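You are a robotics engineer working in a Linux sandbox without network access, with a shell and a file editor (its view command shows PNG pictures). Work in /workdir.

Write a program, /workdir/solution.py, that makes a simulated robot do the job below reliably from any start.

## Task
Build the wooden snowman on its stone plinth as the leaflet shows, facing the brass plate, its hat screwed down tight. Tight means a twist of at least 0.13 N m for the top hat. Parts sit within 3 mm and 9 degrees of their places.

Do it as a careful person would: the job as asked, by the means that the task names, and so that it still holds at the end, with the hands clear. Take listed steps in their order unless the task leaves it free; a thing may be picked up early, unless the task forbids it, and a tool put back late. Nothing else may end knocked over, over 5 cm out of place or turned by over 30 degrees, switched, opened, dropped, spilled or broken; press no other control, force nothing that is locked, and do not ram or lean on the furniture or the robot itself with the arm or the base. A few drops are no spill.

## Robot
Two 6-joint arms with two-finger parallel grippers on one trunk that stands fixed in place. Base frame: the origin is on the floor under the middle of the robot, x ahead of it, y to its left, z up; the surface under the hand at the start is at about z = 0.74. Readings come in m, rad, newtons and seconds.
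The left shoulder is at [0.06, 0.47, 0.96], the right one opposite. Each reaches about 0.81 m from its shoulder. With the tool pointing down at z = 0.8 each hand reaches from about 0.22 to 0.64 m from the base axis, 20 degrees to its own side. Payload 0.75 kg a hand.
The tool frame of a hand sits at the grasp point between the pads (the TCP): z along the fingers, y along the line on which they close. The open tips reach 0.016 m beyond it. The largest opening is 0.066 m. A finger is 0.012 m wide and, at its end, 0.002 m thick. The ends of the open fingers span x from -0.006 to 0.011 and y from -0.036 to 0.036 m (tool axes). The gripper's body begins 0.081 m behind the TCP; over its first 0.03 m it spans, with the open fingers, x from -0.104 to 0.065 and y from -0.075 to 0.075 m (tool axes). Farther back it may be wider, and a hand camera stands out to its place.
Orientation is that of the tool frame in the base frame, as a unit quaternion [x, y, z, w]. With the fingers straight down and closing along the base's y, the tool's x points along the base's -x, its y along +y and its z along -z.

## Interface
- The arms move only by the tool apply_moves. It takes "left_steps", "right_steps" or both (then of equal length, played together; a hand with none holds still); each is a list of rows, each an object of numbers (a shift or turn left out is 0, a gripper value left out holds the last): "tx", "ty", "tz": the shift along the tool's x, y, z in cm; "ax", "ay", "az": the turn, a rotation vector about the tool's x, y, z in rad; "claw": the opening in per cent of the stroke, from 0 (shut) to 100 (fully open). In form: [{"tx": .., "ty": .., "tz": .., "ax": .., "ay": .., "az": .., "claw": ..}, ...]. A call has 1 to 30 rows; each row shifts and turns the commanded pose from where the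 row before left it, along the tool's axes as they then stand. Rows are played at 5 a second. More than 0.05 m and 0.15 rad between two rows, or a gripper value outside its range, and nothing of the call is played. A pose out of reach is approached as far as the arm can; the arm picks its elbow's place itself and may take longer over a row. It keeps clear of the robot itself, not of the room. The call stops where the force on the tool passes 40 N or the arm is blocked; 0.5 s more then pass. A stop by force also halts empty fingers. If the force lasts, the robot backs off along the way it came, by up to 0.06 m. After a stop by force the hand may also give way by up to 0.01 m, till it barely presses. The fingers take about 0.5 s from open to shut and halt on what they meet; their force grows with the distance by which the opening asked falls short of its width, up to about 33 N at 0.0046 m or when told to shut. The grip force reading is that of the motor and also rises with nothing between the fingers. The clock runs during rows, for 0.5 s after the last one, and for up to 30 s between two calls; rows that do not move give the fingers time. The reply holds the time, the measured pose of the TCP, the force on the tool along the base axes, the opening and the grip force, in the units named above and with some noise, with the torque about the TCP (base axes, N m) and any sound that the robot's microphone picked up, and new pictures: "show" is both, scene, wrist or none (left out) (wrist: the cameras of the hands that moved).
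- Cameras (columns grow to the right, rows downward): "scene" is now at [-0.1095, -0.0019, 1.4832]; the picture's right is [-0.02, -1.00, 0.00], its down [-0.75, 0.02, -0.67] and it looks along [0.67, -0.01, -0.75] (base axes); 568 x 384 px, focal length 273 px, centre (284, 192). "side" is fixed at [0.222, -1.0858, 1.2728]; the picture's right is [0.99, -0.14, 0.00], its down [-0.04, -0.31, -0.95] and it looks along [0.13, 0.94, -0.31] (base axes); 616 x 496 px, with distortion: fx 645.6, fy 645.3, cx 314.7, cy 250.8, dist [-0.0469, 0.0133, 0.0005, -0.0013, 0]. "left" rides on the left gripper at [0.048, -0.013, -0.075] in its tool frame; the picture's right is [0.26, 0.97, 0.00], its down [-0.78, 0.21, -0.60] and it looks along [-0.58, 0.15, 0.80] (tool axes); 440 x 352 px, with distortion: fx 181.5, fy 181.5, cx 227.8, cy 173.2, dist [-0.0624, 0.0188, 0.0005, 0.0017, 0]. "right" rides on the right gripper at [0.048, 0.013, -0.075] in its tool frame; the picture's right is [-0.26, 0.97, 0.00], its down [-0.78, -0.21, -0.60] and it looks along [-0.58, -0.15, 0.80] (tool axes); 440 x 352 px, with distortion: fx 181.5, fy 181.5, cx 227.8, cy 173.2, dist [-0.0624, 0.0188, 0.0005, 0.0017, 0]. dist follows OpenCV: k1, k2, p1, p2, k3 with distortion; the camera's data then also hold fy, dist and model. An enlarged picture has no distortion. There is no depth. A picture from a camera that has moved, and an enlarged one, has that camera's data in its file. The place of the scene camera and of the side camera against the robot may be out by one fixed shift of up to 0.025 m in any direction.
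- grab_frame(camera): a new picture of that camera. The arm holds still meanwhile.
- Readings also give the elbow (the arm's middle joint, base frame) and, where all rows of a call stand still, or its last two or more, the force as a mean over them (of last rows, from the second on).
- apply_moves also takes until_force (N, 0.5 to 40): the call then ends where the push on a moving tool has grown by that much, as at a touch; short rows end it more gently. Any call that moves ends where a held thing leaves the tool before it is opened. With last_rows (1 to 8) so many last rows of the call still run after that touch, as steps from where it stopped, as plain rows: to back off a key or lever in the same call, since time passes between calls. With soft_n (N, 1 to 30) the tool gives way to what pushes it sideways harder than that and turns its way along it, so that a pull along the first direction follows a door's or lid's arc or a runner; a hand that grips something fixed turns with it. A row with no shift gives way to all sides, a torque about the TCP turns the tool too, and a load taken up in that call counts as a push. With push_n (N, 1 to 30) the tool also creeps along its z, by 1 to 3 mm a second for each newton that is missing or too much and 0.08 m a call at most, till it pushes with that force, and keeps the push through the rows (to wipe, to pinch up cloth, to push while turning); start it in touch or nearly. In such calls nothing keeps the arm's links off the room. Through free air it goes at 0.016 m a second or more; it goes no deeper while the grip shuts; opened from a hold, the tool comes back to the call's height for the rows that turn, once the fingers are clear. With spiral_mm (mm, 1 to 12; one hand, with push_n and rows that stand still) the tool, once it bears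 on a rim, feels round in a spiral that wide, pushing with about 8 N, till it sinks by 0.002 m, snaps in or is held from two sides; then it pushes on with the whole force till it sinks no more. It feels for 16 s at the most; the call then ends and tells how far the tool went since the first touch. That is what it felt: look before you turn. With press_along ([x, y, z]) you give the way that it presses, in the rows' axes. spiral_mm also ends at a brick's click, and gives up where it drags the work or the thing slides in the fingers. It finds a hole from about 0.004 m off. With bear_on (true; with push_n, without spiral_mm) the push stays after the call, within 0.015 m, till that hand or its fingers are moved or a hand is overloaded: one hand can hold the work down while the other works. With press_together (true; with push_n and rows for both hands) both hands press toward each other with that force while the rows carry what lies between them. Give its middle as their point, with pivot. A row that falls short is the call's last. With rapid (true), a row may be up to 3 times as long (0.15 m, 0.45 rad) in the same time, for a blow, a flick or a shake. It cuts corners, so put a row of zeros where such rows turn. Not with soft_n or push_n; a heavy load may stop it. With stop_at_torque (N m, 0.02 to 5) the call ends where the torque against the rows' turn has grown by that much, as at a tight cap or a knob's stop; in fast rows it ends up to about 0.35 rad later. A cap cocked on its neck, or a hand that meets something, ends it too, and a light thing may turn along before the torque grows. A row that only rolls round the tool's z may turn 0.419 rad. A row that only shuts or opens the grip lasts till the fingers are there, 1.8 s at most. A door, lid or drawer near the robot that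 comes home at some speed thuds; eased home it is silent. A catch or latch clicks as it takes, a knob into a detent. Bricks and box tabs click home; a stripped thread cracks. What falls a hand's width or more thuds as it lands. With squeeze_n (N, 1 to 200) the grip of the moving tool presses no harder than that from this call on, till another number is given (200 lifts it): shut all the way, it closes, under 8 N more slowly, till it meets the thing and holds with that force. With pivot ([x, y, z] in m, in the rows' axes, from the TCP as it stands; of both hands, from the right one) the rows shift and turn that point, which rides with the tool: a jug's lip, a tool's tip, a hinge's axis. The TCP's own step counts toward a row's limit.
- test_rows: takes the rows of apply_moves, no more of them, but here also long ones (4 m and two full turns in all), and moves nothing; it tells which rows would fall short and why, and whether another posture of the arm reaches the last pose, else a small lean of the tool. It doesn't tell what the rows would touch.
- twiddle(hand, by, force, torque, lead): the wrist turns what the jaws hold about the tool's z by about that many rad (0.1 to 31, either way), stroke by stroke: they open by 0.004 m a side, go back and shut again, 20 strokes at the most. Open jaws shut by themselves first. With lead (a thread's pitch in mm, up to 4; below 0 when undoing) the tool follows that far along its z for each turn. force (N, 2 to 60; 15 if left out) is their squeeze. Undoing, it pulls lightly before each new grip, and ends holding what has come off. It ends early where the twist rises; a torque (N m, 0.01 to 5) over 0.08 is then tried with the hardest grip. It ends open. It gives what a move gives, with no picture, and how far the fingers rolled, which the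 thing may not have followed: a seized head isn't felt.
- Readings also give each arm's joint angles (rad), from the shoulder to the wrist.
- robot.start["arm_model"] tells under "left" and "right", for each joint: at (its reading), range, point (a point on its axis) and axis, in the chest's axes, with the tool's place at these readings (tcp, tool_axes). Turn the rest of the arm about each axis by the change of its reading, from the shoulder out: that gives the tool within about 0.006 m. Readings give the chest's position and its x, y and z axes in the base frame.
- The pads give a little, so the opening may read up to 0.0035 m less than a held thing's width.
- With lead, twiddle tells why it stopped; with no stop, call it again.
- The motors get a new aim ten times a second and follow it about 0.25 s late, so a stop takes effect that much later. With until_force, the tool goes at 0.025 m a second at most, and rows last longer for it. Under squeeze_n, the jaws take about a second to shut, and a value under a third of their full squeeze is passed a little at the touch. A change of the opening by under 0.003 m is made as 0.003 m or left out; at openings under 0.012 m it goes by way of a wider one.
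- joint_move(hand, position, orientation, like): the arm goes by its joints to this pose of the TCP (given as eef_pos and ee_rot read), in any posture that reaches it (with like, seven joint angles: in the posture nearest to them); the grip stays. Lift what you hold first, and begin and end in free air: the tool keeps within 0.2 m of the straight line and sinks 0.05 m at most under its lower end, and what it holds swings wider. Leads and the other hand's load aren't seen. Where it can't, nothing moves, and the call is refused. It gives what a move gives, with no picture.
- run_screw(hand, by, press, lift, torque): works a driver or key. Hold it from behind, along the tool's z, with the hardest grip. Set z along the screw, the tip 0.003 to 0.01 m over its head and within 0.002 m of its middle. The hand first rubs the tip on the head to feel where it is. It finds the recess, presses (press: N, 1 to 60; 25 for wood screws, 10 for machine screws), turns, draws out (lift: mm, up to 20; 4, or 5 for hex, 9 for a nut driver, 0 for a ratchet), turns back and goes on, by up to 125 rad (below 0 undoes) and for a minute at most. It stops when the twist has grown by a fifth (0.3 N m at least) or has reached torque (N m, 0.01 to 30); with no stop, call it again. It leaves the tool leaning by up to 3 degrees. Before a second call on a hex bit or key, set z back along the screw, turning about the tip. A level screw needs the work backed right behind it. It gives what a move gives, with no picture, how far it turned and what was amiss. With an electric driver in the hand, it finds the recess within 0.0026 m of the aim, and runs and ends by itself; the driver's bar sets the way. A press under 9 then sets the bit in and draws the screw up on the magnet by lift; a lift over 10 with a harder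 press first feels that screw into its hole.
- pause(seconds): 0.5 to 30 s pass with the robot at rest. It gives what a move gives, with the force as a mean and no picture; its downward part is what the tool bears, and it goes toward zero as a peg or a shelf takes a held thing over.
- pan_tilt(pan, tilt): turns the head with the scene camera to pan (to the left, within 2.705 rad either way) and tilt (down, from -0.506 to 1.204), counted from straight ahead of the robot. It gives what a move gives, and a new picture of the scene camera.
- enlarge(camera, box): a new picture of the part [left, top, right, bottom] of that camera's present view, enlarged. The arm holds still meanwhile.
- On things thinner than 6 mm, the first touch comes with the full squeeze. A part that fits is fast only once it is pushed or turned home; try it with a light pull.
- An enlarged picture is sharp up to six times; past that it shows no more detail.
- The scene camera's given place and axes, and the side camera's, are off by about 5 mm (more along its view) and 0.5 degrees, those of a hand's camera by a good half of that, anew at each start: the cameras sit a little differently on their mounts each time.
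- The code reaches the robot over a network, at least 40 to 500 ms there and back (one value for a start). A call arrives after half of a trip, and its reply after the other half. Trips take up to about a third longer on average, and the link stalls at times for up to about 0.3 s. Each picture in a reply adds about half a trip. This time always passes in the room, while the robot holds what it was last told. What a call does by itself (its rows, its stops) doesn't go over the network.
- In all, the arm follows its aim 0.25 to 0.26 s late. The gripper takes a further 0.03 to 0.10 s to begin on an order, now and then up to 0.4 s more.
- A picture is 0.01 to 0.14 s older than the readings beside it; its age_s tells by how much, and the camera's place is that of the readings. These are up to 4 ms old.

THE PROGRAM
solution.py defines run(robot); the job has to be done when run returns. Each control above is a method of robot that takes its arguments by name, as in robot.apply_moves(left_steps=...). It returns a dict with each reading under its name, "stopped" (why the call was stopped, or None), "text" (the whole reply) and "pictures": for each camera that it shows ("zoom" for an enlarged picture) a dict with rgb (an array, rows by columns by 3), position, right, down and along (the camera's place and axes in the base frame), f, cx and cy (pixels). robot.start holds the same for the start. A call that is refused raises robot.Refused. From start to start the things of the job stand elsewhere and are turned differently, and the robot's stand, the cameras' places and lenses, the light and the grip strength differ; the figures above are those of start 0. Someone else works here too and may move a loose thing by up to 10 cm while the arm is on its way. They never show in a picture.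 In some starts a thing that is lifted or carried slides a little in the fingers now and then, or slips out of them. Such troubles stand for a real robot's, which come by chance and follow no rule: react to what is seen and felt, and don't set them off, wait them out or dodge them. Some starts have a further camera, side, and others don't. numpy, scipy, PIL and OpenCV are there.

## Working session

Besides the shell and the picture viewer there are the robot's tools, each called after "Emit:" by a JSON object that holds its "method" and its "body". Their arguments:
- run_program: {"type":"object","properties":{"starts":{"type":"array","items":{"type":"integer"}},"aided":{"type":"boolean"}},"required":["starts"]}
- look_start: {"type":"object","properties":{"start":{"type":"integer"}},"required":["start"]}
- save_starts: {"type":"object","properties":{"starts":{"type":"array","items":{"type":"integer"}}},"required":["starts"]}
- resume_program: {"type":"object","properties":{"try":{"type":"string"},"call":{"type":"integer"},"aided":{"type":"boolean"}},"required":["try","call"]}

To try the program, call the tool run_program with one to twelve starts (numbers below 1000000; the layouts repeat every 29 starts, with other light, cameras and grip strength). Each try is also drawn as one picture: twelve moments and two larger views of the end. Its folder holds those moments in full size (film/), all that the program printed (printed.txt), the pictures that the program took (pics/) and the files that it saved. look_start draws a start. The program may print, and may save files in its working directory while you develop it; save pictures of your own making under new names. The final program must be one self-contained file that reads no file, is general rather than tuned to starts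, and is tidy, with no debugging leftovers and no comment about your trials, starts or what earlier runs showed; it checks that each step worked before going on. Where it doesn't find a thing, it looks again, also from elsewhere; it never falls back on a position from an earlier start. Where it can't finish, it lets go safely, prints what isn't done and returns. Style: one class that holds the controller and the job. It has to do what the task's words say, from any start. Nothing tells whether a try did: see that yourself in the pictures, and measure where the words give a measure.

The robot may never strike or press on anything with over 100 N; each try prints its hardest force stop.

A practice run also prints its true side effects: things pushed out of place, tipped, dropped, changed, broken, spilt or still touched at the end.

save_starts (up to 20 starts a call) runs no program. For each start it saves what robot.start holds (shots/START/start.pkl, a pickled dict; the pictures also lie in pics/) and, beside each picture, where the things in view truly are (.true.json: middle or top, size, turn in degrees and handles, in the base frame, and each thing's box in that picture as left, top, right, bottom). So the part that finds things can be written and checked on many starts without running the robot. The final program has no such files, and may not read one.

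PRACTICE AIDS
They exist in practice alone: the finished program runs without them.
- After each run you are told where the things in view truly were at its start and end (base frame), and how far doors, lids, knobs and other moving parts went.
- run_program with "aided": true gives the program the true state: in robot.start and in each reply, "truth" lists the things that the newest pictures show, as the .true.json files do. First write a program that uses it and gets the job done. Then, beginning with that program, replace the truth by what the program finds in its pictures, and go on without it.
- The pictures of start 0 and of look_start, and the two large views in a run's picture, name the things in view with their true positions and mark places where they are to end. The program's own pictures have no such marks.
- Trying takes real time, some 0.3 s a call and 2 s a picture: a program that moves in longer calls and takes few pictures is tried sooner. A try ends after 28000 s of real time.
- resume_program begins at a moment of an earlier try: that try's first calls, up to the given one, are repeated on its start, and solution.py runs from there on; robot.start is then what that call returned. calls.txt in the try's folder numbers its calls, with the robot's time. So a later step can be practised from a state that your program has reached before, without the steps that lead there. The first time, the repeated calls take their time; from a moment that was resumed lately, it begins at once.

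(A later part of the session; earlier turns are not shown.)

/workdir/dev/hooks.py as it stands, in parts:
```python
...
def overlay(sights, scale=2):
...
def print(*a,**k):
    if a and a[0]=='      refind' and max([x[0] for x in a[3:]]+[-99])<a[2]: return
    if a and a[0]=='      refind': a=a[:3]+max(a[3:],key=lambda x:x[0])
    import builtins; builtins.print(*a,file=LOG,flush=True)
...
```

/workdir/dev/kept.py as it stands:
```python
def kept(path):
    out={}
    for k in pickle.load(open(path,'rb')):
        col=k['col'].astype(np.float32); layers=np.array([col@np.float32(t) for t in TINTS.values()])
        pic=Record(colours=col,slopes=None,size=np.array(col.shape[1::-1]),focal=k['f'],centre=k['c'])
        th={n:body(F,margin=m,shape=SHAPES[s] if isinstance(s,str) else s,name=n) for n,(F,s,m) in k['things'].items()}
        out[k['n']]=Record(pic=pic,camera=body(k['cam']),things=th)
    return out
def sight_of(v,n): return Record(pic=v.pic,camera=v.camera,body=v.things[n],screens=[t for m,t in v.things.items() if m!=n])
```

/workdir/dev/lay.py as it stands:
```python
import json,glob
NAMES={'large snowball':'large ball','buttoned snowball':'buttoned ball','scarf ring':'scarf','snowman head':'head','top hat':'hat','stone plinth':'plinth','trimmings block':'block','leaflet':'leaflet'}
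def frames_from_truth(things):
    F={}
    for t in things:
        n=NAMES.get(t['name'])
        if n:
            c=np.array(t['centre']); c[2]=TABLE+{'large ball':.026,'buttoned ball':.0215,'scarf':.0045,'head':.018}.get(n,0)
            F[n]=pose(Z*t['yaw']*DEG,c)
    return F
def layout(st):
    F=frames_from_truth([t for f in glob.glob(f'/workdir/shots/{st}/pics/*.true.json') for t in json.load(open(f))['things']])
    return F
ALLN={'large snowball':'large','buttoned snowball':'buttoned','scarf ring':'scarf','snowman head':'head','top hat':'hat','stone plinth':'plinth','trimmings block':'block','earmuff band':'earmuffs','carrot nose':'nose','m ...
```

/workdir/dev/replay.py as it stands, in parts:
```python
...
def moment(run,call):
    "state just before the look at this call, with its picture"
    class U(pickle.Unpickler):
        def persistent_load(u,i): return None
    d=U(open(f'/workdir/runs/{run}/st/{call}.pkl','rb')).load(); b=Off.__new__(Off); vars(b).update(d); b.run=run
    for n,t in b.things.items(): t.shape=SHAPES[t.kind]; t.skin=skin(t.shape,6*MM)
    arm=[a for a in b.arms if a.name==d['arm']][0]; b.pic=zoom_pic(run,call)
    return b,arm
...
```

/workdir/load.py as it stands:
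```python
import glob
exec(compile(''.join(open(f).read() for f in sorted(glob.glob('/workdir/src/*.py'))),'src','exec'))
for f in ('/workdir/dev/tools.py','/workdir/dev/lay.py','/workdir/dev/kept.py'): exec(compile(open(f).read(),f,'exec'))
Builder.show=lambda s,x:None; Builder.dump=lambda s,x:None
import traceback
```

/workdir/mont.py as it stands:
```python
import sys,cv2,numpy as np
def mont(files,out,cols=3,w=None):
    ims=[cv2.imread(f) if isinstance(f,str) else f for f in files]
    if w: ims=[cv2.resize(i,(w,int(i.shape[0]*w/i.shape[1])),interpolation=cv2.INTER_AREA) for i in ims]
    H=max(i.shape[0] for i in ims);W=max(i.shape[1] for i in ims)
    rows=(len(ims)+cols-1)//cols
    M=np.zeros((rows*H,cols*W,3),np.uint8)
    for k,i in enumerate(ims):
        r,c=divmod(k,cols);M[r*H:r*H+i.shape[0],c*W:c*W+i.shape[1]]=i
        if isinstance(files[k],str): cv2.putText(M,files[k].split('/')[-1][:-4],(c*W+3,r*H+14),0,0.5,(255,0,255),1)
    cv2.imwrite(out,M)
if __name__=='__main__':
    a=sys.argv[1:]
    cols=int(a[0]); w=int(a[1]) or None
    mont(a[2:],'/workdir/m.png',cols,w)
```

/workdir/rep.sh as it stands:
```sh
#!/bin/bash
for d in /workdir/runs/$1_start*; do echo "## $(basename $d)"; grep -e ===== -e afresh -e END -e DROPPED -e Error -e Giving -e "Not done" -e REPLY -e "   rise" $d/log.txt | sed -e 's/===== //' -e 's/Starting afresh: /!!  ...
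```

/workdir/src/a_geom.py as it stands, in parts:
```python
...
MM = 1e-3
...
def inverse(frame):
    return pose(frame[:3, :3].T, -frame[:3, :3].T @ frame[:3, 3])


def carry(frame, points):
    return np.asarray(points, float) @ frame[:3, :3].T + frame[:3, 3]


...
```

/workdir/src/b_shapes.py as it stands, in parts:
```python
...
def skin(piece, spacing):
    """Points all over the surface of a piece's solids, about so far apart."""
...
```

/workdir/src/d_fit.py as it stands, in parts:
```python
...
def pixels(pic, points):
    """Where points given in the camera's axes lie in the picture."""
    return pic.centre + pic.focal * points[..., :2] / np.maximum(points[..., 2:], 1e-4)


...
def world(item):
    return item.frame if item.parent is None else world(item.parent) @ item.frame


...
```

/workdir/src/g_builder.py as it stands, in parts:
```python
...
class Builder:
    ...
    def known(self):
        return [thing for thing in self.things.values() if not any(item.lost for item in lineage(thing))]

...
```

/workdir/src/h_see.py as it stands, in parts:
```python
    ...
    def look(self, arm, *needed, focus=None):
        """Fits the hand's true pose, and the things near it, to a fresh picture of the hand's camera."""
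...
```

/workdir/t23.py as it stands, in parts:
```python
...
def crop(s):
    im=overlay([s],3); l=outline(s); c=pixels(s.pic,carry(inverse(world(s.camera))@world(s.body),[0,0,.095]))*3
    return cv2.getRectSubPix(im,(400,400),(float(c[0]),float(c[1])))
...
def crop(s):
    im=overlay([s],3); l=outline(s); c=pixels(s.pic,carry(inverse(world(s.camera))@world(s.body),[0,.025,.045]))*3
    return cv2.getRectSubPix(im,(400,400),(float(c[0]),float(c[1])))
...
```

Emit:
{"method": "run_program", "body": {"starts": [30,40,32,43]}}

```text
start 30: the program ran to its end; ended at 381 s after 260 calls; force stops 8, the hardest at 40 N; side effects: snow scarf is still touched; picture: runs/038_start30/film.png
truly, at the start (base frame, m): stone plinth middle [0.416, -0.114, 0.834], turned -176.0 degrees; large snowball middle [0.333, 0.01, 0.766], turned 178.0 degrees; buttoned snowball middle [0.365, 0.085, 0.762], turned -81.0 degrees; snowman head middle [0.329, 0.209, 0.758], turned 9.0 degrees; scarf ring middle [0.399, 0.188, 0.744], turned 123.0 degrees; earmuff band middle [0.446, -0.31, 0.783], turned -81.0 degrees; carrot nose middle [0.312, -0.297, 0.788], turned -81.0 degrees; mitten arm middle [0.39, -0.284, 0.784], turned -81.0 degrees; mitten arm middle [0.401, -0.353, 0.784], turned -81.0 degrees; toy broom middle [0.492, -0.268, 0.806], turned -81.0 degrees; tall fir tree middle [0.505, -0.336, 0.798], turned -81.0 degrees; top hat middle [0.496, 0.06, 0.756], turned 51.0 degrees; trimmings block middle [0.42, -0.315, 0.771], turned -81.0 degrees; big white pom-pom middle [0.53, -0.657, 0.778], turned -90.0 degrees
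truly, at the end (base frame, m): stone plinth middle [0.416, -0.114, 0.834], turned -176.0 degrees; large snowball middle [0.417, -0.128, 0.798], turned -86.0 degrees; buttoned snowball middle [0.417, -0.128, 0.846], turned -176.0 degrees; snowman head middle [0.329, 0.209, 0.758], turned 9.0 degrees; scarf ring middle [0.373, 0.465, 1.134], turned -123.0 degrees; earmuff band middle [0.446, -0.31, 0.783], turned -81.0 degrees; carrot nose middle [0.312, -0.297, 0.788], turned -81.0 degrees; mitten arm middle [0.39, -0.284, 0.784], turned -81.0 degrees; mitten arm middle [0.401, -0.353, 0.784], turned -81.0 degrees; toy broom middle [0.492, -0.268, 0.806], turned -81.0 degrees; tall fir tree middle [0.505, -0.336, 0.798], turned -81.0 degrees; top hat middle [0.496, 0.06, 0.756], turned 51.0 degrees; trimmings block middle [0.42, -0.315, 0.771], turned -81.0 degrees; big white pom-pom middle [0.53, -0.657, 0.778], turned -90.0 degrees

start 40: the program ran to its end; ended at 1085 s after 895 calls; force stops 5, the hardest at 40 N; side effects: none; picture: runs/038_start40/film.png
truly, at the start (base frame, m): stone plinth middle [0.429, 0.042, 0.834], turned -96.0 degrees; large snowball middle [0.445, 0.217, 0.766], turned 98.0 degrees; buttoned snowball middle [0.353, 0.224, 0.762], turned 76.0 degrees; snowman head middle [0.586, 0.227, 0.758], turned -113.0 degrees; scarf ring middle [0.464, 0.317, 0.744], turned -92.0 degrees; earmuff band middle [0.447, -0.157, 0.783], turned -81.0 degrees; carrot nose middle [0.312, -0.144, 0.788], turned -80.0 degrees; mitten arm middle [0.391, -0.131, 0.784], turned -81.0 degrees; mitten arm middle [0.402, -0.2, 0.784], turned -81.0 degrees; toy broom middle [0.492, -0.115, 0.806], turned -80.0 degrees; tall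 fir tree middle [0.506, -0.183, 0.798], turned -81.0 degrees; top hat middle [0.553, -0.013, 0.756], turned -111.0 degrees; trimmings block middle [0.421, -0.161, 0.771], turned -81.0 degrees
truly, at the end (base frame, m): stone plinth middle [0.428, 0.042, 0.834], turned -96.0 degrees; large snowball middle [0.465, 0.215, 0.766], turned -76.0 degrees; buttoned snowball middle [0.353, 0.224, 0.762], turned 76.0 degrees; snowman head middle [0.586, 0.227, 0.758], turned -113.0 degrees; scarf ring middle [0.464, 0.317, 0.744], turned -92.0 degrees; earmuff band middle [0.447, -0.157, 0.783], turned -81.0 degrees; carrot nose middle [0.312, -0.144, 0.788], turned -80.0 degrees; mitten arm middle [0.391, -0.131, 0.784], turned -81.0 degrees; mitten arm middle [0.402, -0.2, 0.784], turned -81.0 degrees; toy broom middle [0.492, -0.115, 0.806], turned -80.0 degrees; tall fir tree middle [0.506, -0.183, 0.798], turned -81.0 degrees; top hat middle [0.553, -0.013, 0.756], turned -111.0 degrees; big white pom-pom middle [0.58, -0.507, 0.778], turned -90.0 degrees; big green pom-pom middle [0.58, -0.573, 0.778], turned -90.0 degrees

start 32: the program ran to its end; ended at 1181 s after 642 calls; force stops 0; side effects: none; picture: runs/038_start32/film.png
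truly, at the start (base frame, m): stone plinth middle [0.304, 0.054, 0.834], turned -107.0 degrees; large snowball middle [0.369, 0.303, 0.766], turned 71.0 degrees; buttoned snowball middle [0.474, 0.246, 0.762], turned -30.0 degrees; snowman head middle [0.468, 0.166, 0.758], turned 30.0 degrees; scarf ring middle [0.332, 0.214, 0.744], turned -99.0 degrees; earmuff band middle [0.383, -0.178, 0.783], turned -106.0 degrees; carrot nose middle [0.267, -0.109, 0.788], turned -106.0 degrees; mitten arm middle [0.343, -0.13, 0.784], turned -106.0 degrees; mitten arm middle [0.324, -0.198, 0.784], turned -106.0 degrees; toy broom middle [0.442, -0.159, 0.806], turned -106.0 degrees; tall fir tree middle [0.425, -0.226, 0.798], turned -106.0 degrees; top hat middle [0.241, 0.249, 0.756], turned 83.0 degrees; trimmings block middle [0.358, -0.171, 0.771], turned -106.0 degrees; leaflet middle [0.625, -0.026, 0.873], turned -94.0 degrees
truly, at the end (base frame, m): stone plinth middle [0.304, 0.054, 0.834], turned -107.0 degrees; large snowball middle [0.318, 0.049, 0.798], turned 72.0 degrees; buttoned snowball middle [0.317, 0.049, 0.845], turned -107.0 degrees; snowman head middle [0.318, 0.049, 0.894], turned -108.0 degrees; scarf ring middle [0.317, 0.049, 0.871], turned 72.0 degrees; earmuff band middle [0.318, 0.049, 0.9], turned -109.0 degrees; carrot nose middle [0.287, 0.059, 0.899], turned -110.0 degrees; mitten arm middle [0.329, 0.086, 0.866], turned -113.0 degrees; mitten arm middle [0.306, 0.013, 0.866], turned -107.0 degrees; toy broom middle [0.292, 0.127, 0.814], turned -107.0 degrees; tall fir tree middle [0.251, -0.001, 0.806], turned -30.0 degrees; top hat middle [0.318, 0.05, 0.932], turned 124.0 degrees; big white pom-pom middle [0.48, -0.507,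 0.778], turned -90.0 degrees; big green pom-pom middle [0.48, -0.573, 0.778], turned -90.0 degrees; big red pom-pom middle [0.545, -0.507, 0.778], turned -90.0 degrees; big white pom-pom middle [0.545, -0.573, 0.778], turned -90.0 degrees

start 43: the program ran to its end; ended at 2197 s after 1418 calls; force stops 0; side effects: none; picture: runs/038_start43/film.png
truly, at the start (base frame, m): stone plinth middle [0.397, 0.069, 0.834], turned -177.0 degrees; large snowball middle [0.378, 0.252, 0.766], turned 24.0 degrees; buttoned snowball middle [0.425, 0.37, 0.762], turned 93.0 degrees; snowman head middle [0.564, 0.226, 0.758], turned 110.0 degrees; scarf ring middle [0.464, 0.297, 0.744], turned 58.0 degrees; earmuff band middle [0.354, -0.105, 0.783], turned -95.0 degrees; carrot nose middle [0.227, -0.058, 0.788], turned -95.0 degrees; mitten arm middle [0.306, -0.065, 0.784], turned -95.0 degrees; mitten arm middle [0.3, -0.135, 0.784], turned -95.0 degrees; toy broom middle [0.409, -0.075, 0.806], turned -95.0 degrees; tall fir tree middle [0.405, -0.144, 0.798], turned -95.0 degrees; top hat middle [0.545, 0.315, 0.756], turned 83.0 degrees; trimmings block middle [0.328, -0.102, 0.771], turned -95.0 degrees; leaflet middle [0.709, 0.18, 0.873], turned -90.0 degrees
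truly, at the end (base frame, m): stone plinth middle [0.398, 0.069, 0.834], turned -177.0 degrees; large snowball middle [0.399, 0.055, 0.798], turned -87.0 degrees; buttoned snowball middle [0.399, 0.055, 0.845], turned -177.0 degrees; snowman head middle [0.399, 0.055, 0.894], turned -178.0 degrees; scarf ring middle [0.398, 0.055, 0.871], turned -86.0 degrees; earmuff band middle [0.399, 0.055, 0.9], turned 2.0 degrees; carrot nose middle [0.397, 0.087, 0.899], turned 169.0 degrees; mitten arm middle [0.437, 0.058, 0.866], turned 178.0 degrees; mitten arm middle [0.36, 0.052, 0.866], turned -176.0 degrees; toy broom middle [0.46, 0.12, 0.777], turned -169.0 degrees; tall fir tree middle [0.328, 0.099, 0.806], turned -57.0 degrees; top hat middle [0.398, 0.055, 0.932], turned 71.0 degrees; big white pom-pom middle [0.53, -0.457, 0.778], turned -90.0 degrees; big green pom-pom middle [0.53, -0.523, 0.778], turned -90.0 degrees; big red pom-pom middle [0.595, -0.457, 0.778], turned -90.0 degrees; big white pom-pom middle [0.595, -0.523, 0.778], turned -90.0 degrees
```

```bash
cd /workdir; ./rep.sh 038
```

```text
## 038_start30
large@c buttoned@c scarf@c 
     REPLY 136 apply_moves time: 247.2
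   !! the left arm was stopped: stopped in row 6 (left hand): the force on the tool passed its limit at 40 N (the readings are from after the stop); the 
     REPLY 150 apply_moves time: 268.8
   !! the left arm was stopped: stopped in row 6 (left hand): the force on the tool passed its limit at 40 N (the readings are from after the stop); the 
     REPLY 164 apply_moves time: 290.3
   !! the left arm was stopped: stopped in row 6 (left hand): the force on the tool passed its limit at 40 N (the readings are from after the stop); the 
     REPLY 165 apply_moves time: 291.6
   !! the left arm was stopped: stopped in row 3 (left hand): the force on the tool passed its limit at 40 N (the readings are from after the stop); the 
     REPLY 179 apply_moves time: 313.3
   !! the left arm was stopped: stopped in row 5 (left hand): the force on the tool passed its limit at 40 N (the readings are from after the stop); the 
     REPLY 180 apply_moves time: 314.4
   !! the left arm was stopped: stopped in row 3 (left hand): the force on the tool passed its limit at 40 N (the readings are from after the stop); the 
     REPLY 194 apply_moves time: 335.8
   !! the left arm was stopped: stopped in row 6 (left hand): the force on the tool passed its limit at 40 N (the readings are from after the stop); the 
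     REPLY 208 apply_moves time: 357.2
   !! the left arm was stopped: stopped in row 6 (left hand): the force on the tool passed its limit at 40 N (the readings are from after the stop); the 
   Giving up: the left arm was stopped: stopped in row 6 (left hand): the force on the tool passed its limit at 40 N (the readings are from after the sto
   !! no room to lay the scarf down.
   !! no room to lay the scarf down.
   !! no room to lay the scarf down.
   !! no room to lay the scarf down.
   !! no room to lay the scarf down.
   !! no room to lay the scarf down.
   !! no room to lay the scarf down.
   !! no room to lay the scarf down.
   Giving up: no room to lay the scarf down.
   ValueError: The truth value of an array with more than one element is ambiguous. Use a.any() or a.all()
   END 330.40924644470215 260 ['scarf', 'head', 'nose', 'left arm', 'right arm', 'earmuffs', 'hat', 'tree', 'broom'] False
   pokes missed: 0
## 038_start32
large@c buttoned@c scarf@c head@c nose@c left@c right@c earmuffs@c hat@c 
      rise 0.50129778785539
broom@c tree@c 
   ValueError: The truth value of an array with more than one element is ambiguous. Use a.any() or a.all()
   END 867.4521207809448 642 [] True
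   pokes missed: 0
## 038_start40
large@c 
   MEND []
   MEND []
   MEND []
   MEND []
   MEND []
   MEND []
   MEND []
   MEND []
   MEND []
   MEND []
   MEND []
   MEND []
   !! the large ball does not go in.
   MEND []
   MEND []
   MEND []
   MEND []
   MEND []
   MEND []
   MEND []
   MEND []
   MEND []
   MEND []
   MEND []
   MEND []
   !! the large ball does not go in.
   MEND []
   MEND []
   MEND []
   MEND []
   MEND []
   MEND []
   MEND []
   MEND []
   MEND []
   MEND []
   MEND []
   MEND []
   !! the large ball does not go in.
   MEND []
   MEND []
   MEND []
     REPLY 865 apply_moves time: 1038.4
   !! the left arm was stopped: stopped in row 4 (left hand): the force on the tool passed its limit at 40 N (the readings are from after the stop); the 
     REPLY 867 apply_moves time: 1042.0
   !! the left arm was stopped: stopped in row 3 (left hand): the force on the tool passed its limit at 40 N (the readings are from after the stop); the 
     REPLY 868 apply_moves time: 1043.6
   !! the left arm was stopped: stopped in row 4 (left hand): the force on the tool passed its limit at 40 N (the readings are from after the stop); the 
     REPLY 886 apply_moves time: 1063.7
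   !! the left arm was stopped: stopped in row 3 (left hand): the force on the tool passed its limit at 40 N (the readings are from after the stop); the 
     REPLY 888 apply_moves time: 1067.2
   !! the left arm was stopped: stopped in row 5 (left hand): the force on the tool passed its limit at 40 N (the readings are from after the stop); the 
   Giving up: the left arm was stopped: stopped in row 5 (left hand): the force on the tool passed its limit at 40 N (the readings are from after the sto
   ValueError: The truth value of an array with more than one element is ambiguous. Use a.any() or a.all()
   END 938.0764491558075 895 ['large ball', 'buttoned ball', 'scarf', 'head', 'nose', 'left arm', 'right arm', 'earmuffs', 'hat', 'tree', 'broom'] False
   pokes missed: 39
## 038_start43
large@c 
   MEND []
buttoned@c scarf@c head@c nose@c 
   !! the nose is not where it was.
   !! the nose is not where it was.
   !! the nose is not where it was.
   !! the nose is not where it was.
   !! the nose is not where it was.
   !! the nose is not where it was.
   !! the nose is not where it was.
   MEND []
left@c right@c earmuffs@c hat@c 
      rise 0.3683004633677064
tree@c broom@c 
   MEND [-0.17]
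   MEND [-0.17 -0.95]
   MEND [-0.17 -0.95 -0.87]
   MEND [-0.17 -0.95 -0.87 -0.7 ]
   MEND [-0.17 -0.95 -0.87 -0.7  -0.47]
   MEND [-0.17 -0.95 -0.87 -0.7  -0.47 -0.44]
   MEND [-0.17 -0.95 -0.87 -0.7  -0.47 -0.44 -0.35]
   MEND [-0.17 -0.95 -0.87 -0.7  -0.47 -0.44 -0.35 -0.42]
   MEND [-0.17 -0.95 -0.87 -0.7  -0.47 -0.44 -0.35 -0.42 -0.6 ]
   MEND [-0.17 -0.95 -0.87 -0.7  -0.47 -0.44 -0.35 -0.42 -0.6  -0.47]
   MEND [-0.17 -0.95 -0.87 -0.7  -0.47 -0.44 -0.35 -0.42 -0.6  -0.47 -0.76]
   MEND [-0.17 -0.95 -0.87 -0.7  -0.47 -0.44 -0.35 -0.42 -0.6  -0.47 -0.76 -0.74]
   !! the broom does not go in.
   MEND [-0.65]
   MEND [-0.65 -0.81]
   MEND [-0.65 -0.81 -1.01]
   MEND [-0.65 -0.81 -1.01 -0.71]
   MEND [-0.65 -0.81 -1.01 -0.71 -0.49]
   MEND [-0.65 -0.81 -1.01 -0.71 -0.49 -0.54]
   MEND [-0.65 -0.81 -1.01 -0.71 -0.49 -0.54 -0.49]
   MEND [-0.65 -0.81 -1.01 -0.71 -0.49 -0.54 -0.49 -0.42]
   MEND [-0.65 -0.81 -1.01 -0.71 -0.49 -0.54 -0.49 -0.42 -0.25]
   MEND [-0.65 -0.81 -1.01 -0.71 -0.49 -0.54 -0.49 -0.42 -0.25  0.23]
   MEND [-0.65 -0.81 -1.01 -0.71 -0.49 -0.54 -0.49 -0.42 -0.25  0.23  0.25]
   MEND [-0.65 -0.81 -1.01 -0.71 -0.49 -0.54 -0.49 -0.42 -0.25  0.23  0.25  0.51]
   !! the broom does not go in.
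   MEND [2.1]
   MEND [2.1  2.86]
   !! the broom is not where it was.
   !! the broom is not where it was.
   !! the broom lies otherwise than it did.
   !! the broom lies otherwise than it did.
   !! the broom is not where it was.
   !! the broom lies otherwise than it did.
   !! the broom lies otherwise than it did.
   !! no grip for the broom.
   !! no grip for the broom.
   Giving up: no grip for the broom.
   ValueError: The truth value of an array with more than one element is ambiguous. Use a.any() or a.all()
   END 1733.0082416534424 1418 ['broom'] True
   pokes missed: 28
```

```bash
cd /workdir; grep -v "joints off" runs/038_start40/log.txt | sed -n '12,75p' | cut -c1-190
```

```text
  [4 c25] plinth:168/0.81 largeb:38/1.00 button:16/0.75 scarf:30/1.00 head:40/0.93 righta:17/0.94 earmuf:14/0.71 hat:37/0.89 broom:21/0.86 [ 2.96  1.38 -4.03 -6.27 -2.43 -6.1 ]
  [5 c30] block:145/0.99 plinth:176/0.85 nose:25/0.92 leftar:14/0.86 righta:22/0.77 earmuf:33/0.79 hat:23/0.83 tree:23/0.96 broom:30/1.00 [0.24 0.02 0.19 0.27 1.09 0.17]
  [6 c33] block:168/0.85 nose:11/0.91 leftar:19/0.89 righta:22/0.95 earmuf:32/0.91 hat:33/0.82 tree:19/1.00 broom:41/0.95 [-2.18 -1.28 -2.46 -6.66  5.54 -1.57]
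offset [ 0.  0. -0.] [array([-0.01, -0.  , -0.  ,  0.06, -0.01,  0.04,  0.01,  0.01,  0.  ]), array([ 0.  , -0.  , -0.01,  0.02, -0.03, -0.05,  0.  , -0.  , -0.  ])]
===== large ball c 33 t 
  [7 c38] plinth:104/1.00 largeb:66/1.00 button:80/0.93 scarf:35/1.00 head:25/1.00 [-0.06 -0.17 -0.01  0.24 -0.64  0.47]
  [8 c39] plinth:29/0.72 largeb:134/1.00 button:69/0.87 scarf:13/0.77 [-0.08  0.26 -0.06  0.56  1.56  0.15]
inspect large ball [ 0.    0.    3.06 -0.16 -0.08  0.  ] 1.0508057936596698
PLAN large ball 2.7389459599220345 left 50.00000000000001 0.058
  [9 c43] plinth:90/0.80 largeb:73/0.93 button:125/0.94 scarf:25/0.92 head:68/0.85 righta:13/0.92 hat:14/0.86 broom:24/0.75 [ 0.02  0.12  0.04 -0.16 -0.03 -0.06]
approach [ 0.08  0.27 -0.14  0.94 -1.17 -0.37]
  [10 c45] plinth:78/0.83 largeb:73/0.95 button:93/0.95 head:75/0.75 righta:19/0.84 broom:20/0.65 [ 0.   -0.07  0.27 -1.19 -0.79  1.12]
  [11 c47] plinth:60/0.83 largeb:88/0.97 button:69/0.87 head:52/0.75 righta:20/0.85 broom:12/1.00 [-0.03 -0.03  0.   -0.23  0.2   0.17]
take off 1 [-0.15  0.2   0.08] [0.15 0.66 0.48]
width 0.0565 0.058
  [12 c50] plinth:59/1.00 largeb:132/0.97 broom:15/1.00 [ 0.04  0.01 -0.06  0.18 -0.11  0.16]
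in hand [ 0.01  0.13  0.01 -0.06 -0.36 -0.02] 0.0565
PLACE 0 6 1.9855554444187178
      refind large ball 8.8 45.3 [-9.91 -0.3   0.2  -3.11 -2.2 ] False
  [13 c52] block:117/0.97 plinth:13/0.85 largeb:85/0.92 nose:9/1.00 leftar:21/0.81 righta:28/0.79 earmuf:22/0.86 tree:27/0.81 broom:46/0.80 [-0.03  0.02 -0.02  0.17  0.23 -0.05]
  [14 c54] block:125/0.96 plinth:91/0.91 largeb:86/0.92 righta:23/0.78 hat:31/0.94 broom:23/0.83 [-0.02  0.17 -0.01  0.5   1.29  0.14]
  [15 c56] block:232/0.97 plinth:76/0.84 largeb:116/0.78 nose:16/1.00 righta:48/0.90 tree:10/0.50 broom:30/0.80 [-0.01  0.06  0.04 -0.    0.15 -0.52]
steer 162.5 [  0.33   0.16   0.07  -0.25  -0.6  162.97] [0. 0.] -95.4
  [16 c58] block:171/0.97 plinth:38/0.92 largeb:130/0.75 nose:22/1.00 righta:55/0.87 broom:27/0.93 [-0.02  0.   -0.02 -0.07 -0.02  0.08]
steer 147.0 [ -0.47  -0.47   0.25   1.57  -1.41 150.4 ] [0. 0.] -95.3
  [17 c60] block:140/0.96 plinth:31/0.97 largeb:130/0.75 nose:22/1.00 righta:55/0.89 broom:27/0.96 [ 0.    0.01  0.01  0.   -0.01 -0.08]
steer 146.0 [ -0.26  -0.43  -0.08   1.74   0.89 148.91] [0. 0.] -95.3
  [18 c62] block:131/0.95 plinth:25/0.96 largeb:131/0.72 nose:22/1.00 righta:55/0.87 broom:23/0.96 [ 0.   -0.01  0.02 -0.04 -0.07 -0.05]
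steer 145.5 [  0.04  -0.24   0.23   1.92   0.77 146.47] [0. 0.] -95.2
  [19 c64] block:103/0.95 plinth:22/0.95 largeb:131/0.75 nose:23/1.00 righta:55/0.87 broom:23/0.96 [-0.01 -0.   -0.02  0.11  0.07 -0.09]
steer 145.0 [  0.12  -0.27   0.4    1.84   0.79 144.53] [0. 0.] -95.2
  [20 c66] block:124/0.94 plinth:26/1.00 largeb:129/0.71 nose:22/1.00 righta:53/0.89 broom:25/0.96 [ 0.   -0.02  0.01 -0.06 -0.02 -0.07]
steer 145.0 [  0.04  -0.38  -0.05   1.83   1.07 146.29] [0. 0.] -95.1
  [21 c68] block:130/0.96 plinth:27/0.85 largeb:131/0.76 nose:22/1.00 righta:50/0.86 broom:24/1.00 [ 0.   -0.   -0.01  0.06  0.   -0.03]
steer 145.0 [ -0.2   -0.26  -0.01   1.74   0.69 146.81] [0. 0.] -95.0
  [22 c70] block:105/0.96 plinth:23/0.91 largeb:132/0.77 nose:23/1.00 righta:54/0.91 broom:25/0.96 [ 0.   -0.01  0.   -0.08 -0.05  0.02]
steer 140.0 [ -0.35  -0.43   0.08   2.32   0.53 143.89] [0. 0.] -95.0
  [23 c72] block:102/0.97 plinth:22/1.00 largeb:131/0.76 nose:24/1.00 righta:55/0.82 broom:24/0.96 [-0.01 -0.01  0.01 -0.06 -0.03 -0.07]
steer 137.0 [ -0.69  -0.75   0.11   3.19  -0.12 142.77] [0. 0.] -95.0
  [24 c74] block:98/0.96 plinth:21/1.00 largeb:132/0.72 nose:22/1.00 righta:63/0.86 broom:22/0.95 [ 0.01  0.02 -0.    0.25  0.03  0.07]
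steer 135.0 [ -0.75  -0.69   0.52   4.13  -0.17 141.4 ] [0. 0.] -95.0
  [25 c76] block:100/0.95 plinth:21/1.00 largeb:131/0.73 nose:23/1.00 righta:64/0.88 broom:23/0.96 [-0.   -0.   -0.   -0.03 -0.01 -0.02]
steer 133.0 [ -1.    -0.76   0.47   4.1   -0.07 140.41] [0. 0.] -94.9
MEND []
  [26 c78] block:242/0.98 plinth:76/0.88 largeb:117/0.85 nose:16/1.00 righta:53/0.92 earmuf:15/0.73 tree:10/0.50 broom:29/0.83 [-0.02 -0.   -0.01  0.01  0.14 -0.04]
  [27 c80] block:230/0.97 plinth:76/0.87 largeb:124/0.77 nose:18/1.00 righta:46/0.89 broom:29/0.83 [ 0.03  0.01  0.01 -0.38 -0.15 -0.01]
steer 162.5 [  0.35   0.32  -0.07   0.48   0.5  162.36] [0. 0.] -95.1
  [28 c82] block:136/0.96 plinth:28/0.96 largeb:129/0.75 nose:23/1.00 righta:59/0.88 broom:24/0.96 [-0.02  0.05 -0.01  0.26  0.23  0.01]
steer 147.0 [  0.04  -0.13  -0.11   1.88   0.38 146.72] [0. 0.] -95.1
  [29 c84] block:132/0.96 plinth:27/0.93 largeb:131/0.77 nose:23/1.00 righta:55/0.85 broom:25/0.96 [ 0.01 -0.02  0.02 -0.25 -0.23 -0.05]
steer 146.0 [  0.2   -0.2   -0.16   1.91   0.83 146.28] [0. 0.] -95.1
  [30 c86] block:131/0.95 plinth:26/1.00 largeb:131/0.76 nose:23/1.00 righta:53/0.87 broom:24/0.92 [-0.01 -0.01 -0.02  0.    0.05 -0.02]
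steer 145.5 [  0.18  -0.35  -0.26   1.86   0.84 146.5 ] [0. 0.] -95.0
  [31 c88] block:133/0.94 plinth:26/0.96 largeb:131/0.78 nose:20/1.00 righta:53/0.85 broom:24/1.00 [ 0.01  0.01 -0.01  0.13 -0.01 -0.01]
steer 145.0 [ -0.03  -0.4   -0.01   1.83   1.12 146.42] [0. 0.] -95.0
  [32 c90] block:107/0.94 plinth:25/0.92 largeb:133/0.74 nose:23/1.00 righta:59/0.86 broom:24/1.00 [ 0.02  0.01 -0.    0.11 -0.07  0.09]
steer 145.0 [ -0.11  -0.27   0.08   1.9    1.39 146.08] [0. 0.] -94.9
  [33 c92] block:104/0.97 plinth:21/0.95 largeb:131/0.78 nose:22/1.00 righta:53/0.89 broom:21/1.00 [-0.02 -0.01 -0.01 -0.    0.1   0.01]
steer 145.0 [  0.06  -0.23   0.24   2.03   1.99 145.  ] [0. 0.] -94.9
  [34 c94] block:100/0.92 plinth:22/0.91 largeb:134/0.79 nose:23/1.00 righta:61/0.87 broom:24/0.96 [-0.   -0.01  0.01 -0.07  0.03  0.01]
steer 140.0 [ -0.19  -0.23   0.5    2.36   1.15 143.86] [0. 0.] -94.9
  [35 c96] block:108/0.96 plinth:21/1.00 largeb:131/0.75 nose:23/1.00 righta:62/0.85 broom:23/0.96 [-0.   -0.01  0.01 -0.12 -0.07 -0.07]
steer 137.0 [ -0.61  -0.71   0.61   3.56   0.64 142.43] [0. 0.] -94.9
  [36 c98] block:104/0.95 plinth:22/1.00 largeb:131/0.74 nose:26/1.00 righta:63/0.86 broom:23/0.96 [-0.    0.02 -0.01  0.18  0.07  0.05]
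```

```bash
cd /workdir; python3 mont.py 2 800 runs/038_start40/ov/{012,013,016,025}.jpg
```

```text
(no output)
```

View /workdir/m.png

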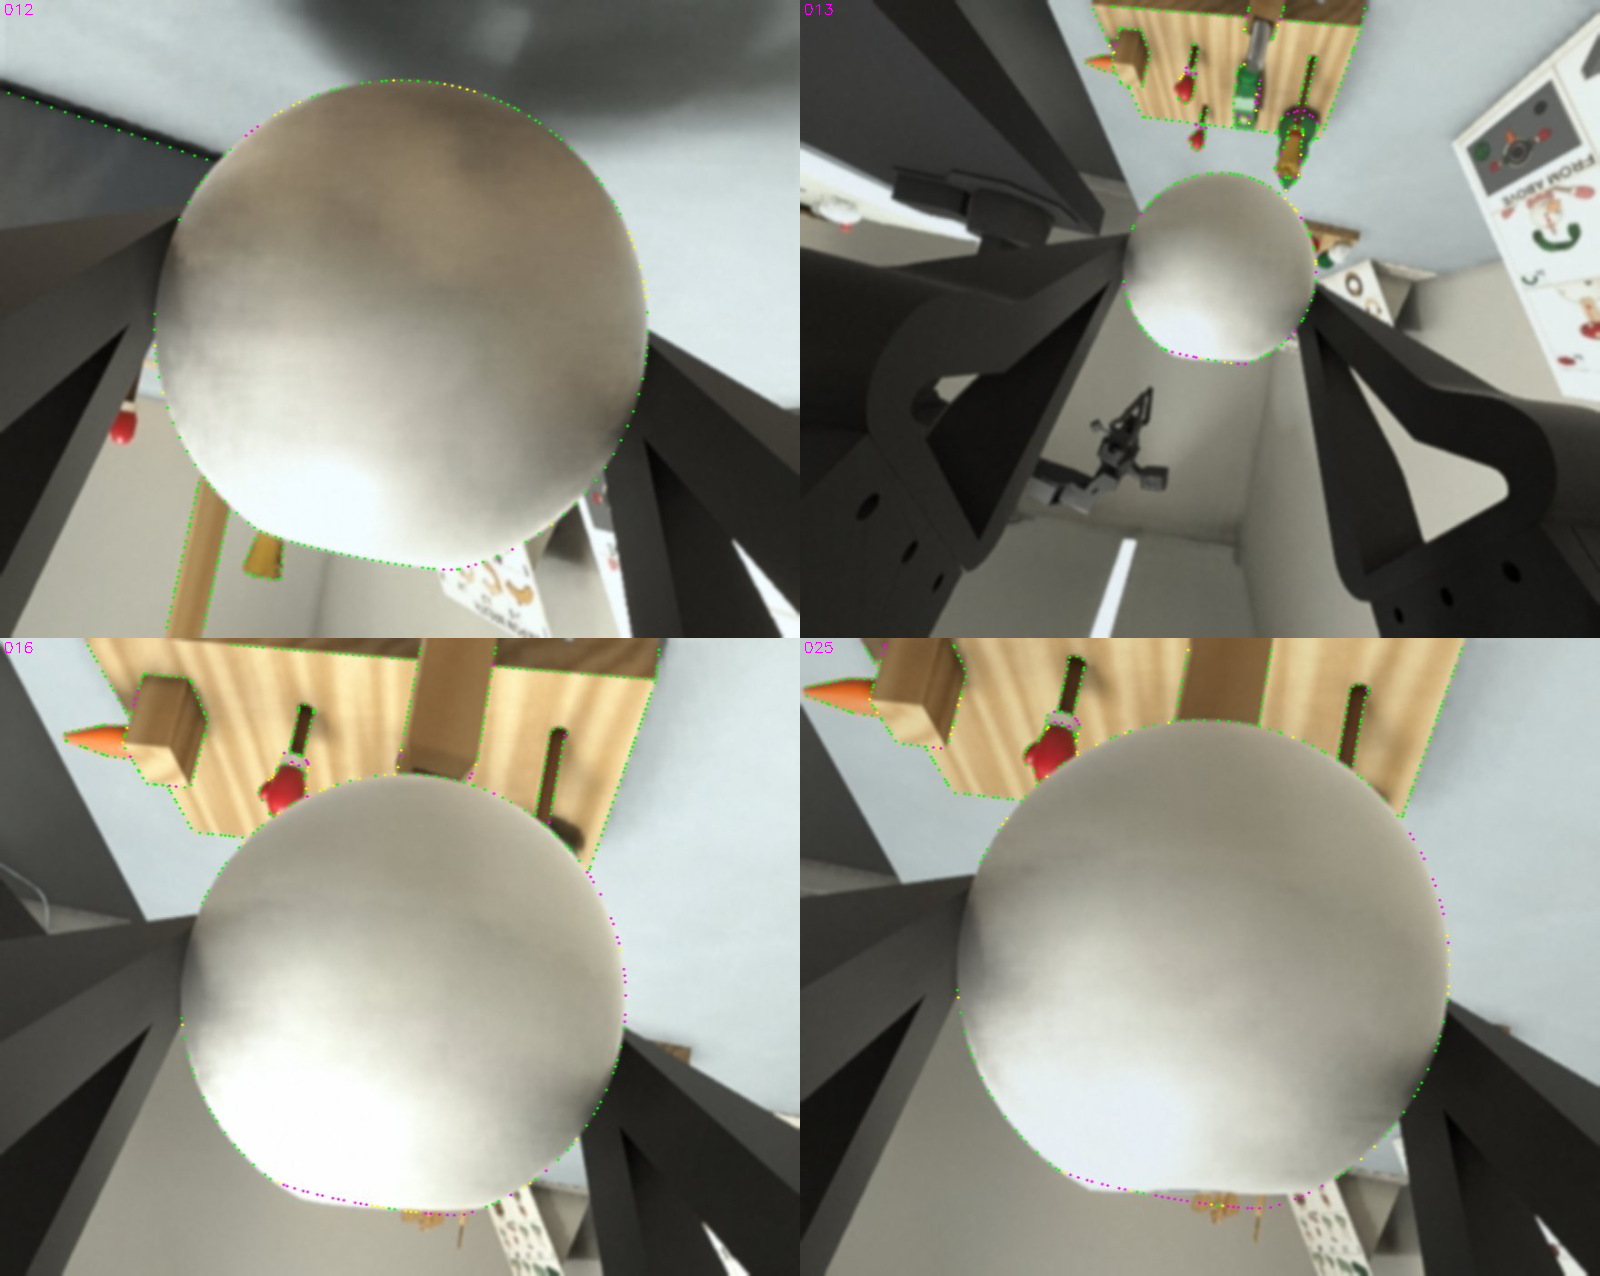

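```bash
cd /workdir; grep -v "joints off" runs/038_start43/log.txt | awk '/===== nose/{f=1} /===== left/{f=0} f' | grep -v '^$' | cut -c1-150 | grep -v "^seek" | head -50
```

```text
===== nose c 217 t 
  [91 c222] block:139/0.94 plinth:51/0.59 nose:25/0.72 leftar:26/0.88 righta:23/0.65 earmuf:33/0.91 tree:38/0.97 broom:57/0.98 [ 0.02 -0.06 -0.   -0.0
inspect nose [-0.06 -0.09 -0.01 -0.21  0.01 -0.07] 2.244807973549368
PLAN nose 5.865899652234992 right 100.00000000000001 0.012400000000000001
  [92 c226] block:135/0.90 plinth:49/0.78 nose:18/0.44 [ 0.05  0.1   0.07  0.   -0.42  0.54]
approach [ 0.29  0.3  -0.02  1.83 -2.17 -1.91]
  [93 c228] block:142/0.93 plinth:38/0.82 nose:20/0.30 [-0.11 -0.27  0.09 -1.24  0.48  0.05]
  [94 c228] block:140/0.93 plinth:38/0.82 [-0.11 -0.27  0.09 -1.24  0.48  0.05]
Starting afresh: the nose is not where it was.
  [95 c246] block:342/0.90 leafle:237/0.84 plinth:290/0.93 hat:82/0.95 [-0.   -0.04  0.02  0.22  0.17  0.35]
  [96 c249] block:126/0.73 plinth:41/0.98 nose:17/0.59 leftar:33/0.73 [-0.   -0.04  0.02  0.22  0.17  0.35]
inspect nose [-0.    0.09  0.    0.76  0.    0.17] 2.315717297734302
PLAN nose 5.879352204218134 right 100.00000000000001 0.012400000000000001
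  [97 c253] block:129/0.88 plinth:50/0.82 nose:19/0.53 [ 0.04 -0.11  0.23 -1.76  1.49  0.78]
approach [-0.29  0.15  0.07  2.28 -0.01  1.54]
  [98 c255] block:139/0.91 plinth:37/0.86 nose:17/0.24 [ 0.28 -0.02 -0.25 -1.91 -0.73 -2.08]
  [99 c255] block:138/0.91 plinth:39/0.87 [ 0.28 -0.02 -0.25 -1.91 -0.73 -2.08]
Starting afresh: the nose is not where it was.
  [100 c273] block:343/0.91 leafle:237/0.83 plinth:291/0.94 hat:82/0.95 [-0.04 -0.09  0.08  0.18  0.02  0.29]
  [101 c276] block:125/0.70 plinth:41/1.00 nose:15/0.67 leftar:35/0.69 [-0.04 -0.09  0.08  0.18  0.02  0.29]
inspect nose [-0.02  0.12 -0.    0.7   0.01  0.11] 2.4843550887141506
PLAN nose 5.869519811052259 right 100.00000000000001 0.012400000000000001
  [102 c280] block:129/0.91 plinth:47/0.83 nose:19/0.53 [ 0.02 -0.23  0.4  -2.22  1.71  1.76]
approach [-0.15  0.09  0.07  2.19  0.51  2.22]
  [103 c282] block:142/0.89 plinth:38/0.82 nose:20/0.35 [ 0.3  -0.12 -0.23 -1.87 -0.87 -2.35]
  [104 c282] block:142/0.89 plinth:38/0.82 [ 0.3  -0.12 -0.23 -1.87 -0.87 -2.35]
Starting afresh: the nose is not where it was.
  [105 c300] block:342/0.90 leafle:237/0.83 plinth:291/0.94 hat:83/0.95 [-0.05 -0.05  0.04 -0.01  0.12  0.49]
  [106 c303] block:119/0.70 plinth:43/0.98 nose:14/0.64 leftar:30/0.80 [-0.05 -0.05  0.04 -0.01  0.12  0.49]
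inspect nose [-0.    0.09  0.    0.61  0.    0.12] 2.862883706451228
PLAN nose 5.865602591593175 right 100.00000000000001 0.012400000000000001
  [107 c307] block:125/0.90 plinth:48/0.83 nose:18/0.56 [ 0.09 -0.17  0.37 -1.95  1.77  1.44]
approach [-0.34 -0.08  0.24  2.27  0.04  2.84]
  [108 c309] block:135/0.90 plinth:39/0.82 nose:18/0.22 [ 0.32  0.02 -0.32 -1.77 -0.96 -2.52]
  [109 c309] block:135/0.90 plinth:39/0.82 [ 0.32  0.02 -0.32 -1.77 -0.96 -2.52]
Starting afresh: the nose is not where it was.
  [110 c327] block:342/0.90 leafle:237/0.83 plinth:291/0.93 hat:83/0.95 [-0.02 -0.06  0.02 -0.13 -0.15  0.11]
  [111 c330] block:120/0.66 plinth:39/1.00 nose:16/0.62 leftar:33/0.79 [-0.02 -0.06  0.02 -0.13 -0.15  0.11]
inspect nose [-0.01  0.09  0.    0.65  0.01  0.1 ] 3.6408886643566034
PLAN nose 5.861792542277593 right 100.00000000000001 0.012400000000000001
  [112 c334] block:126/0.89 plinth:47/0.81 nose:18/0.50 [ 0.12 -0.31  0.33 -2.37  1.54  1.84]
approach [-0.24  0.13 -0.    2.18  0.59  2.6 ]
  [113 c336] block:135/0.93 plinth:40/0.80 nose:18/0.28 [ 0.36 -0.1  -0.11 -1.9  -1.14 -2.34]
  [114 c336] block:135/0.93 plinth:40/0.80 [ 0.36 -0.1  -0.11 -1.9  -1.14 -2.34]
Starting afresh: the nose is not where it was.
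  [115 c354] block:341/0.90 leafle:237/0.83 plinth:291/0.94 hat:83/0.96 [-0.04 -0.05  0.01  0.15 -0.17  0.17]
  [116 c357] block:126/0.66 plinth:39/1.00 nose:16/0.62 leftar:34/0.85 [-0.04 -0.05  0.01  0.15 -0.17  0.17]
inspect nose [-0.    0.06  0.02  0.7   0.01  0.15] 5.089582842396218
PLAN nose 5.862526836327654 right 100.00000000000001 0.012400000000000001
  [117 c361] block:134/0.90 plinth:49/0.82 nose:18/0.56 [ 0.   -0.22  0.28 -2.07  1.02  1.49]
```

```bash
cd /workdir; cat > crop.py <<'EOF'
# python3 crop.py run thing call... : crops of raw picture around a thing, next to overlay
exec(open('/workdir/load.py').read()); exec(open('/workdir/dev/replay.py').read())
run,name=sys.argv[1:3]; ims=[]
R=int(os.environ.get('R',45)); S=int(400/(2*R))
for c in map(int,sys.argv[3:]):
    b,arm=moment(run,c)
    for t in b.things.values(): t.misses=0
    try: b.look(arm,b.things[name])
    except Trouble as e: print(e)
    th=b.things[name]; s=Record(pic=b.pic,camera=arm.camera,body=th,screens=[o for o in b.known()+[arm.fingers] if o is not th])
    pt=np.array(eval(os.environ['PT']))*MM if 'PT' in os.environ else th.skin.mean(0)
    p=pixels(b.pic,carry(inverse(world(arm.camera))@world(th),pt)).astype(int)
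    def cr(im,k):
        im=cv2.copyMakeBorder(im,R*k,R*k,R*k,R*k,0); return im[p[1]*k:(p[1]+2*R)*k,p[0]*k:(p[0]+2*R)*k]
    raw=cv2.resize(np.clip(b.pic.colours[...,::-1],0,255).astype(np.uint8),None,fx=S,fy=S,interpolation=cv2.INTER_CUBIC)
    ims.append(np.vstack([cr(raw,S),cr(overlay([s]+[x for x in b.last if x.body is not th],S),S)]))
cv2.imwrite('/workdir/m.png',np.hstack(ims))
EOF
python3 crop.py 038_start43 nose 222 226 228 249 | grep -v refind
```

```text
the nose is not where it was
```

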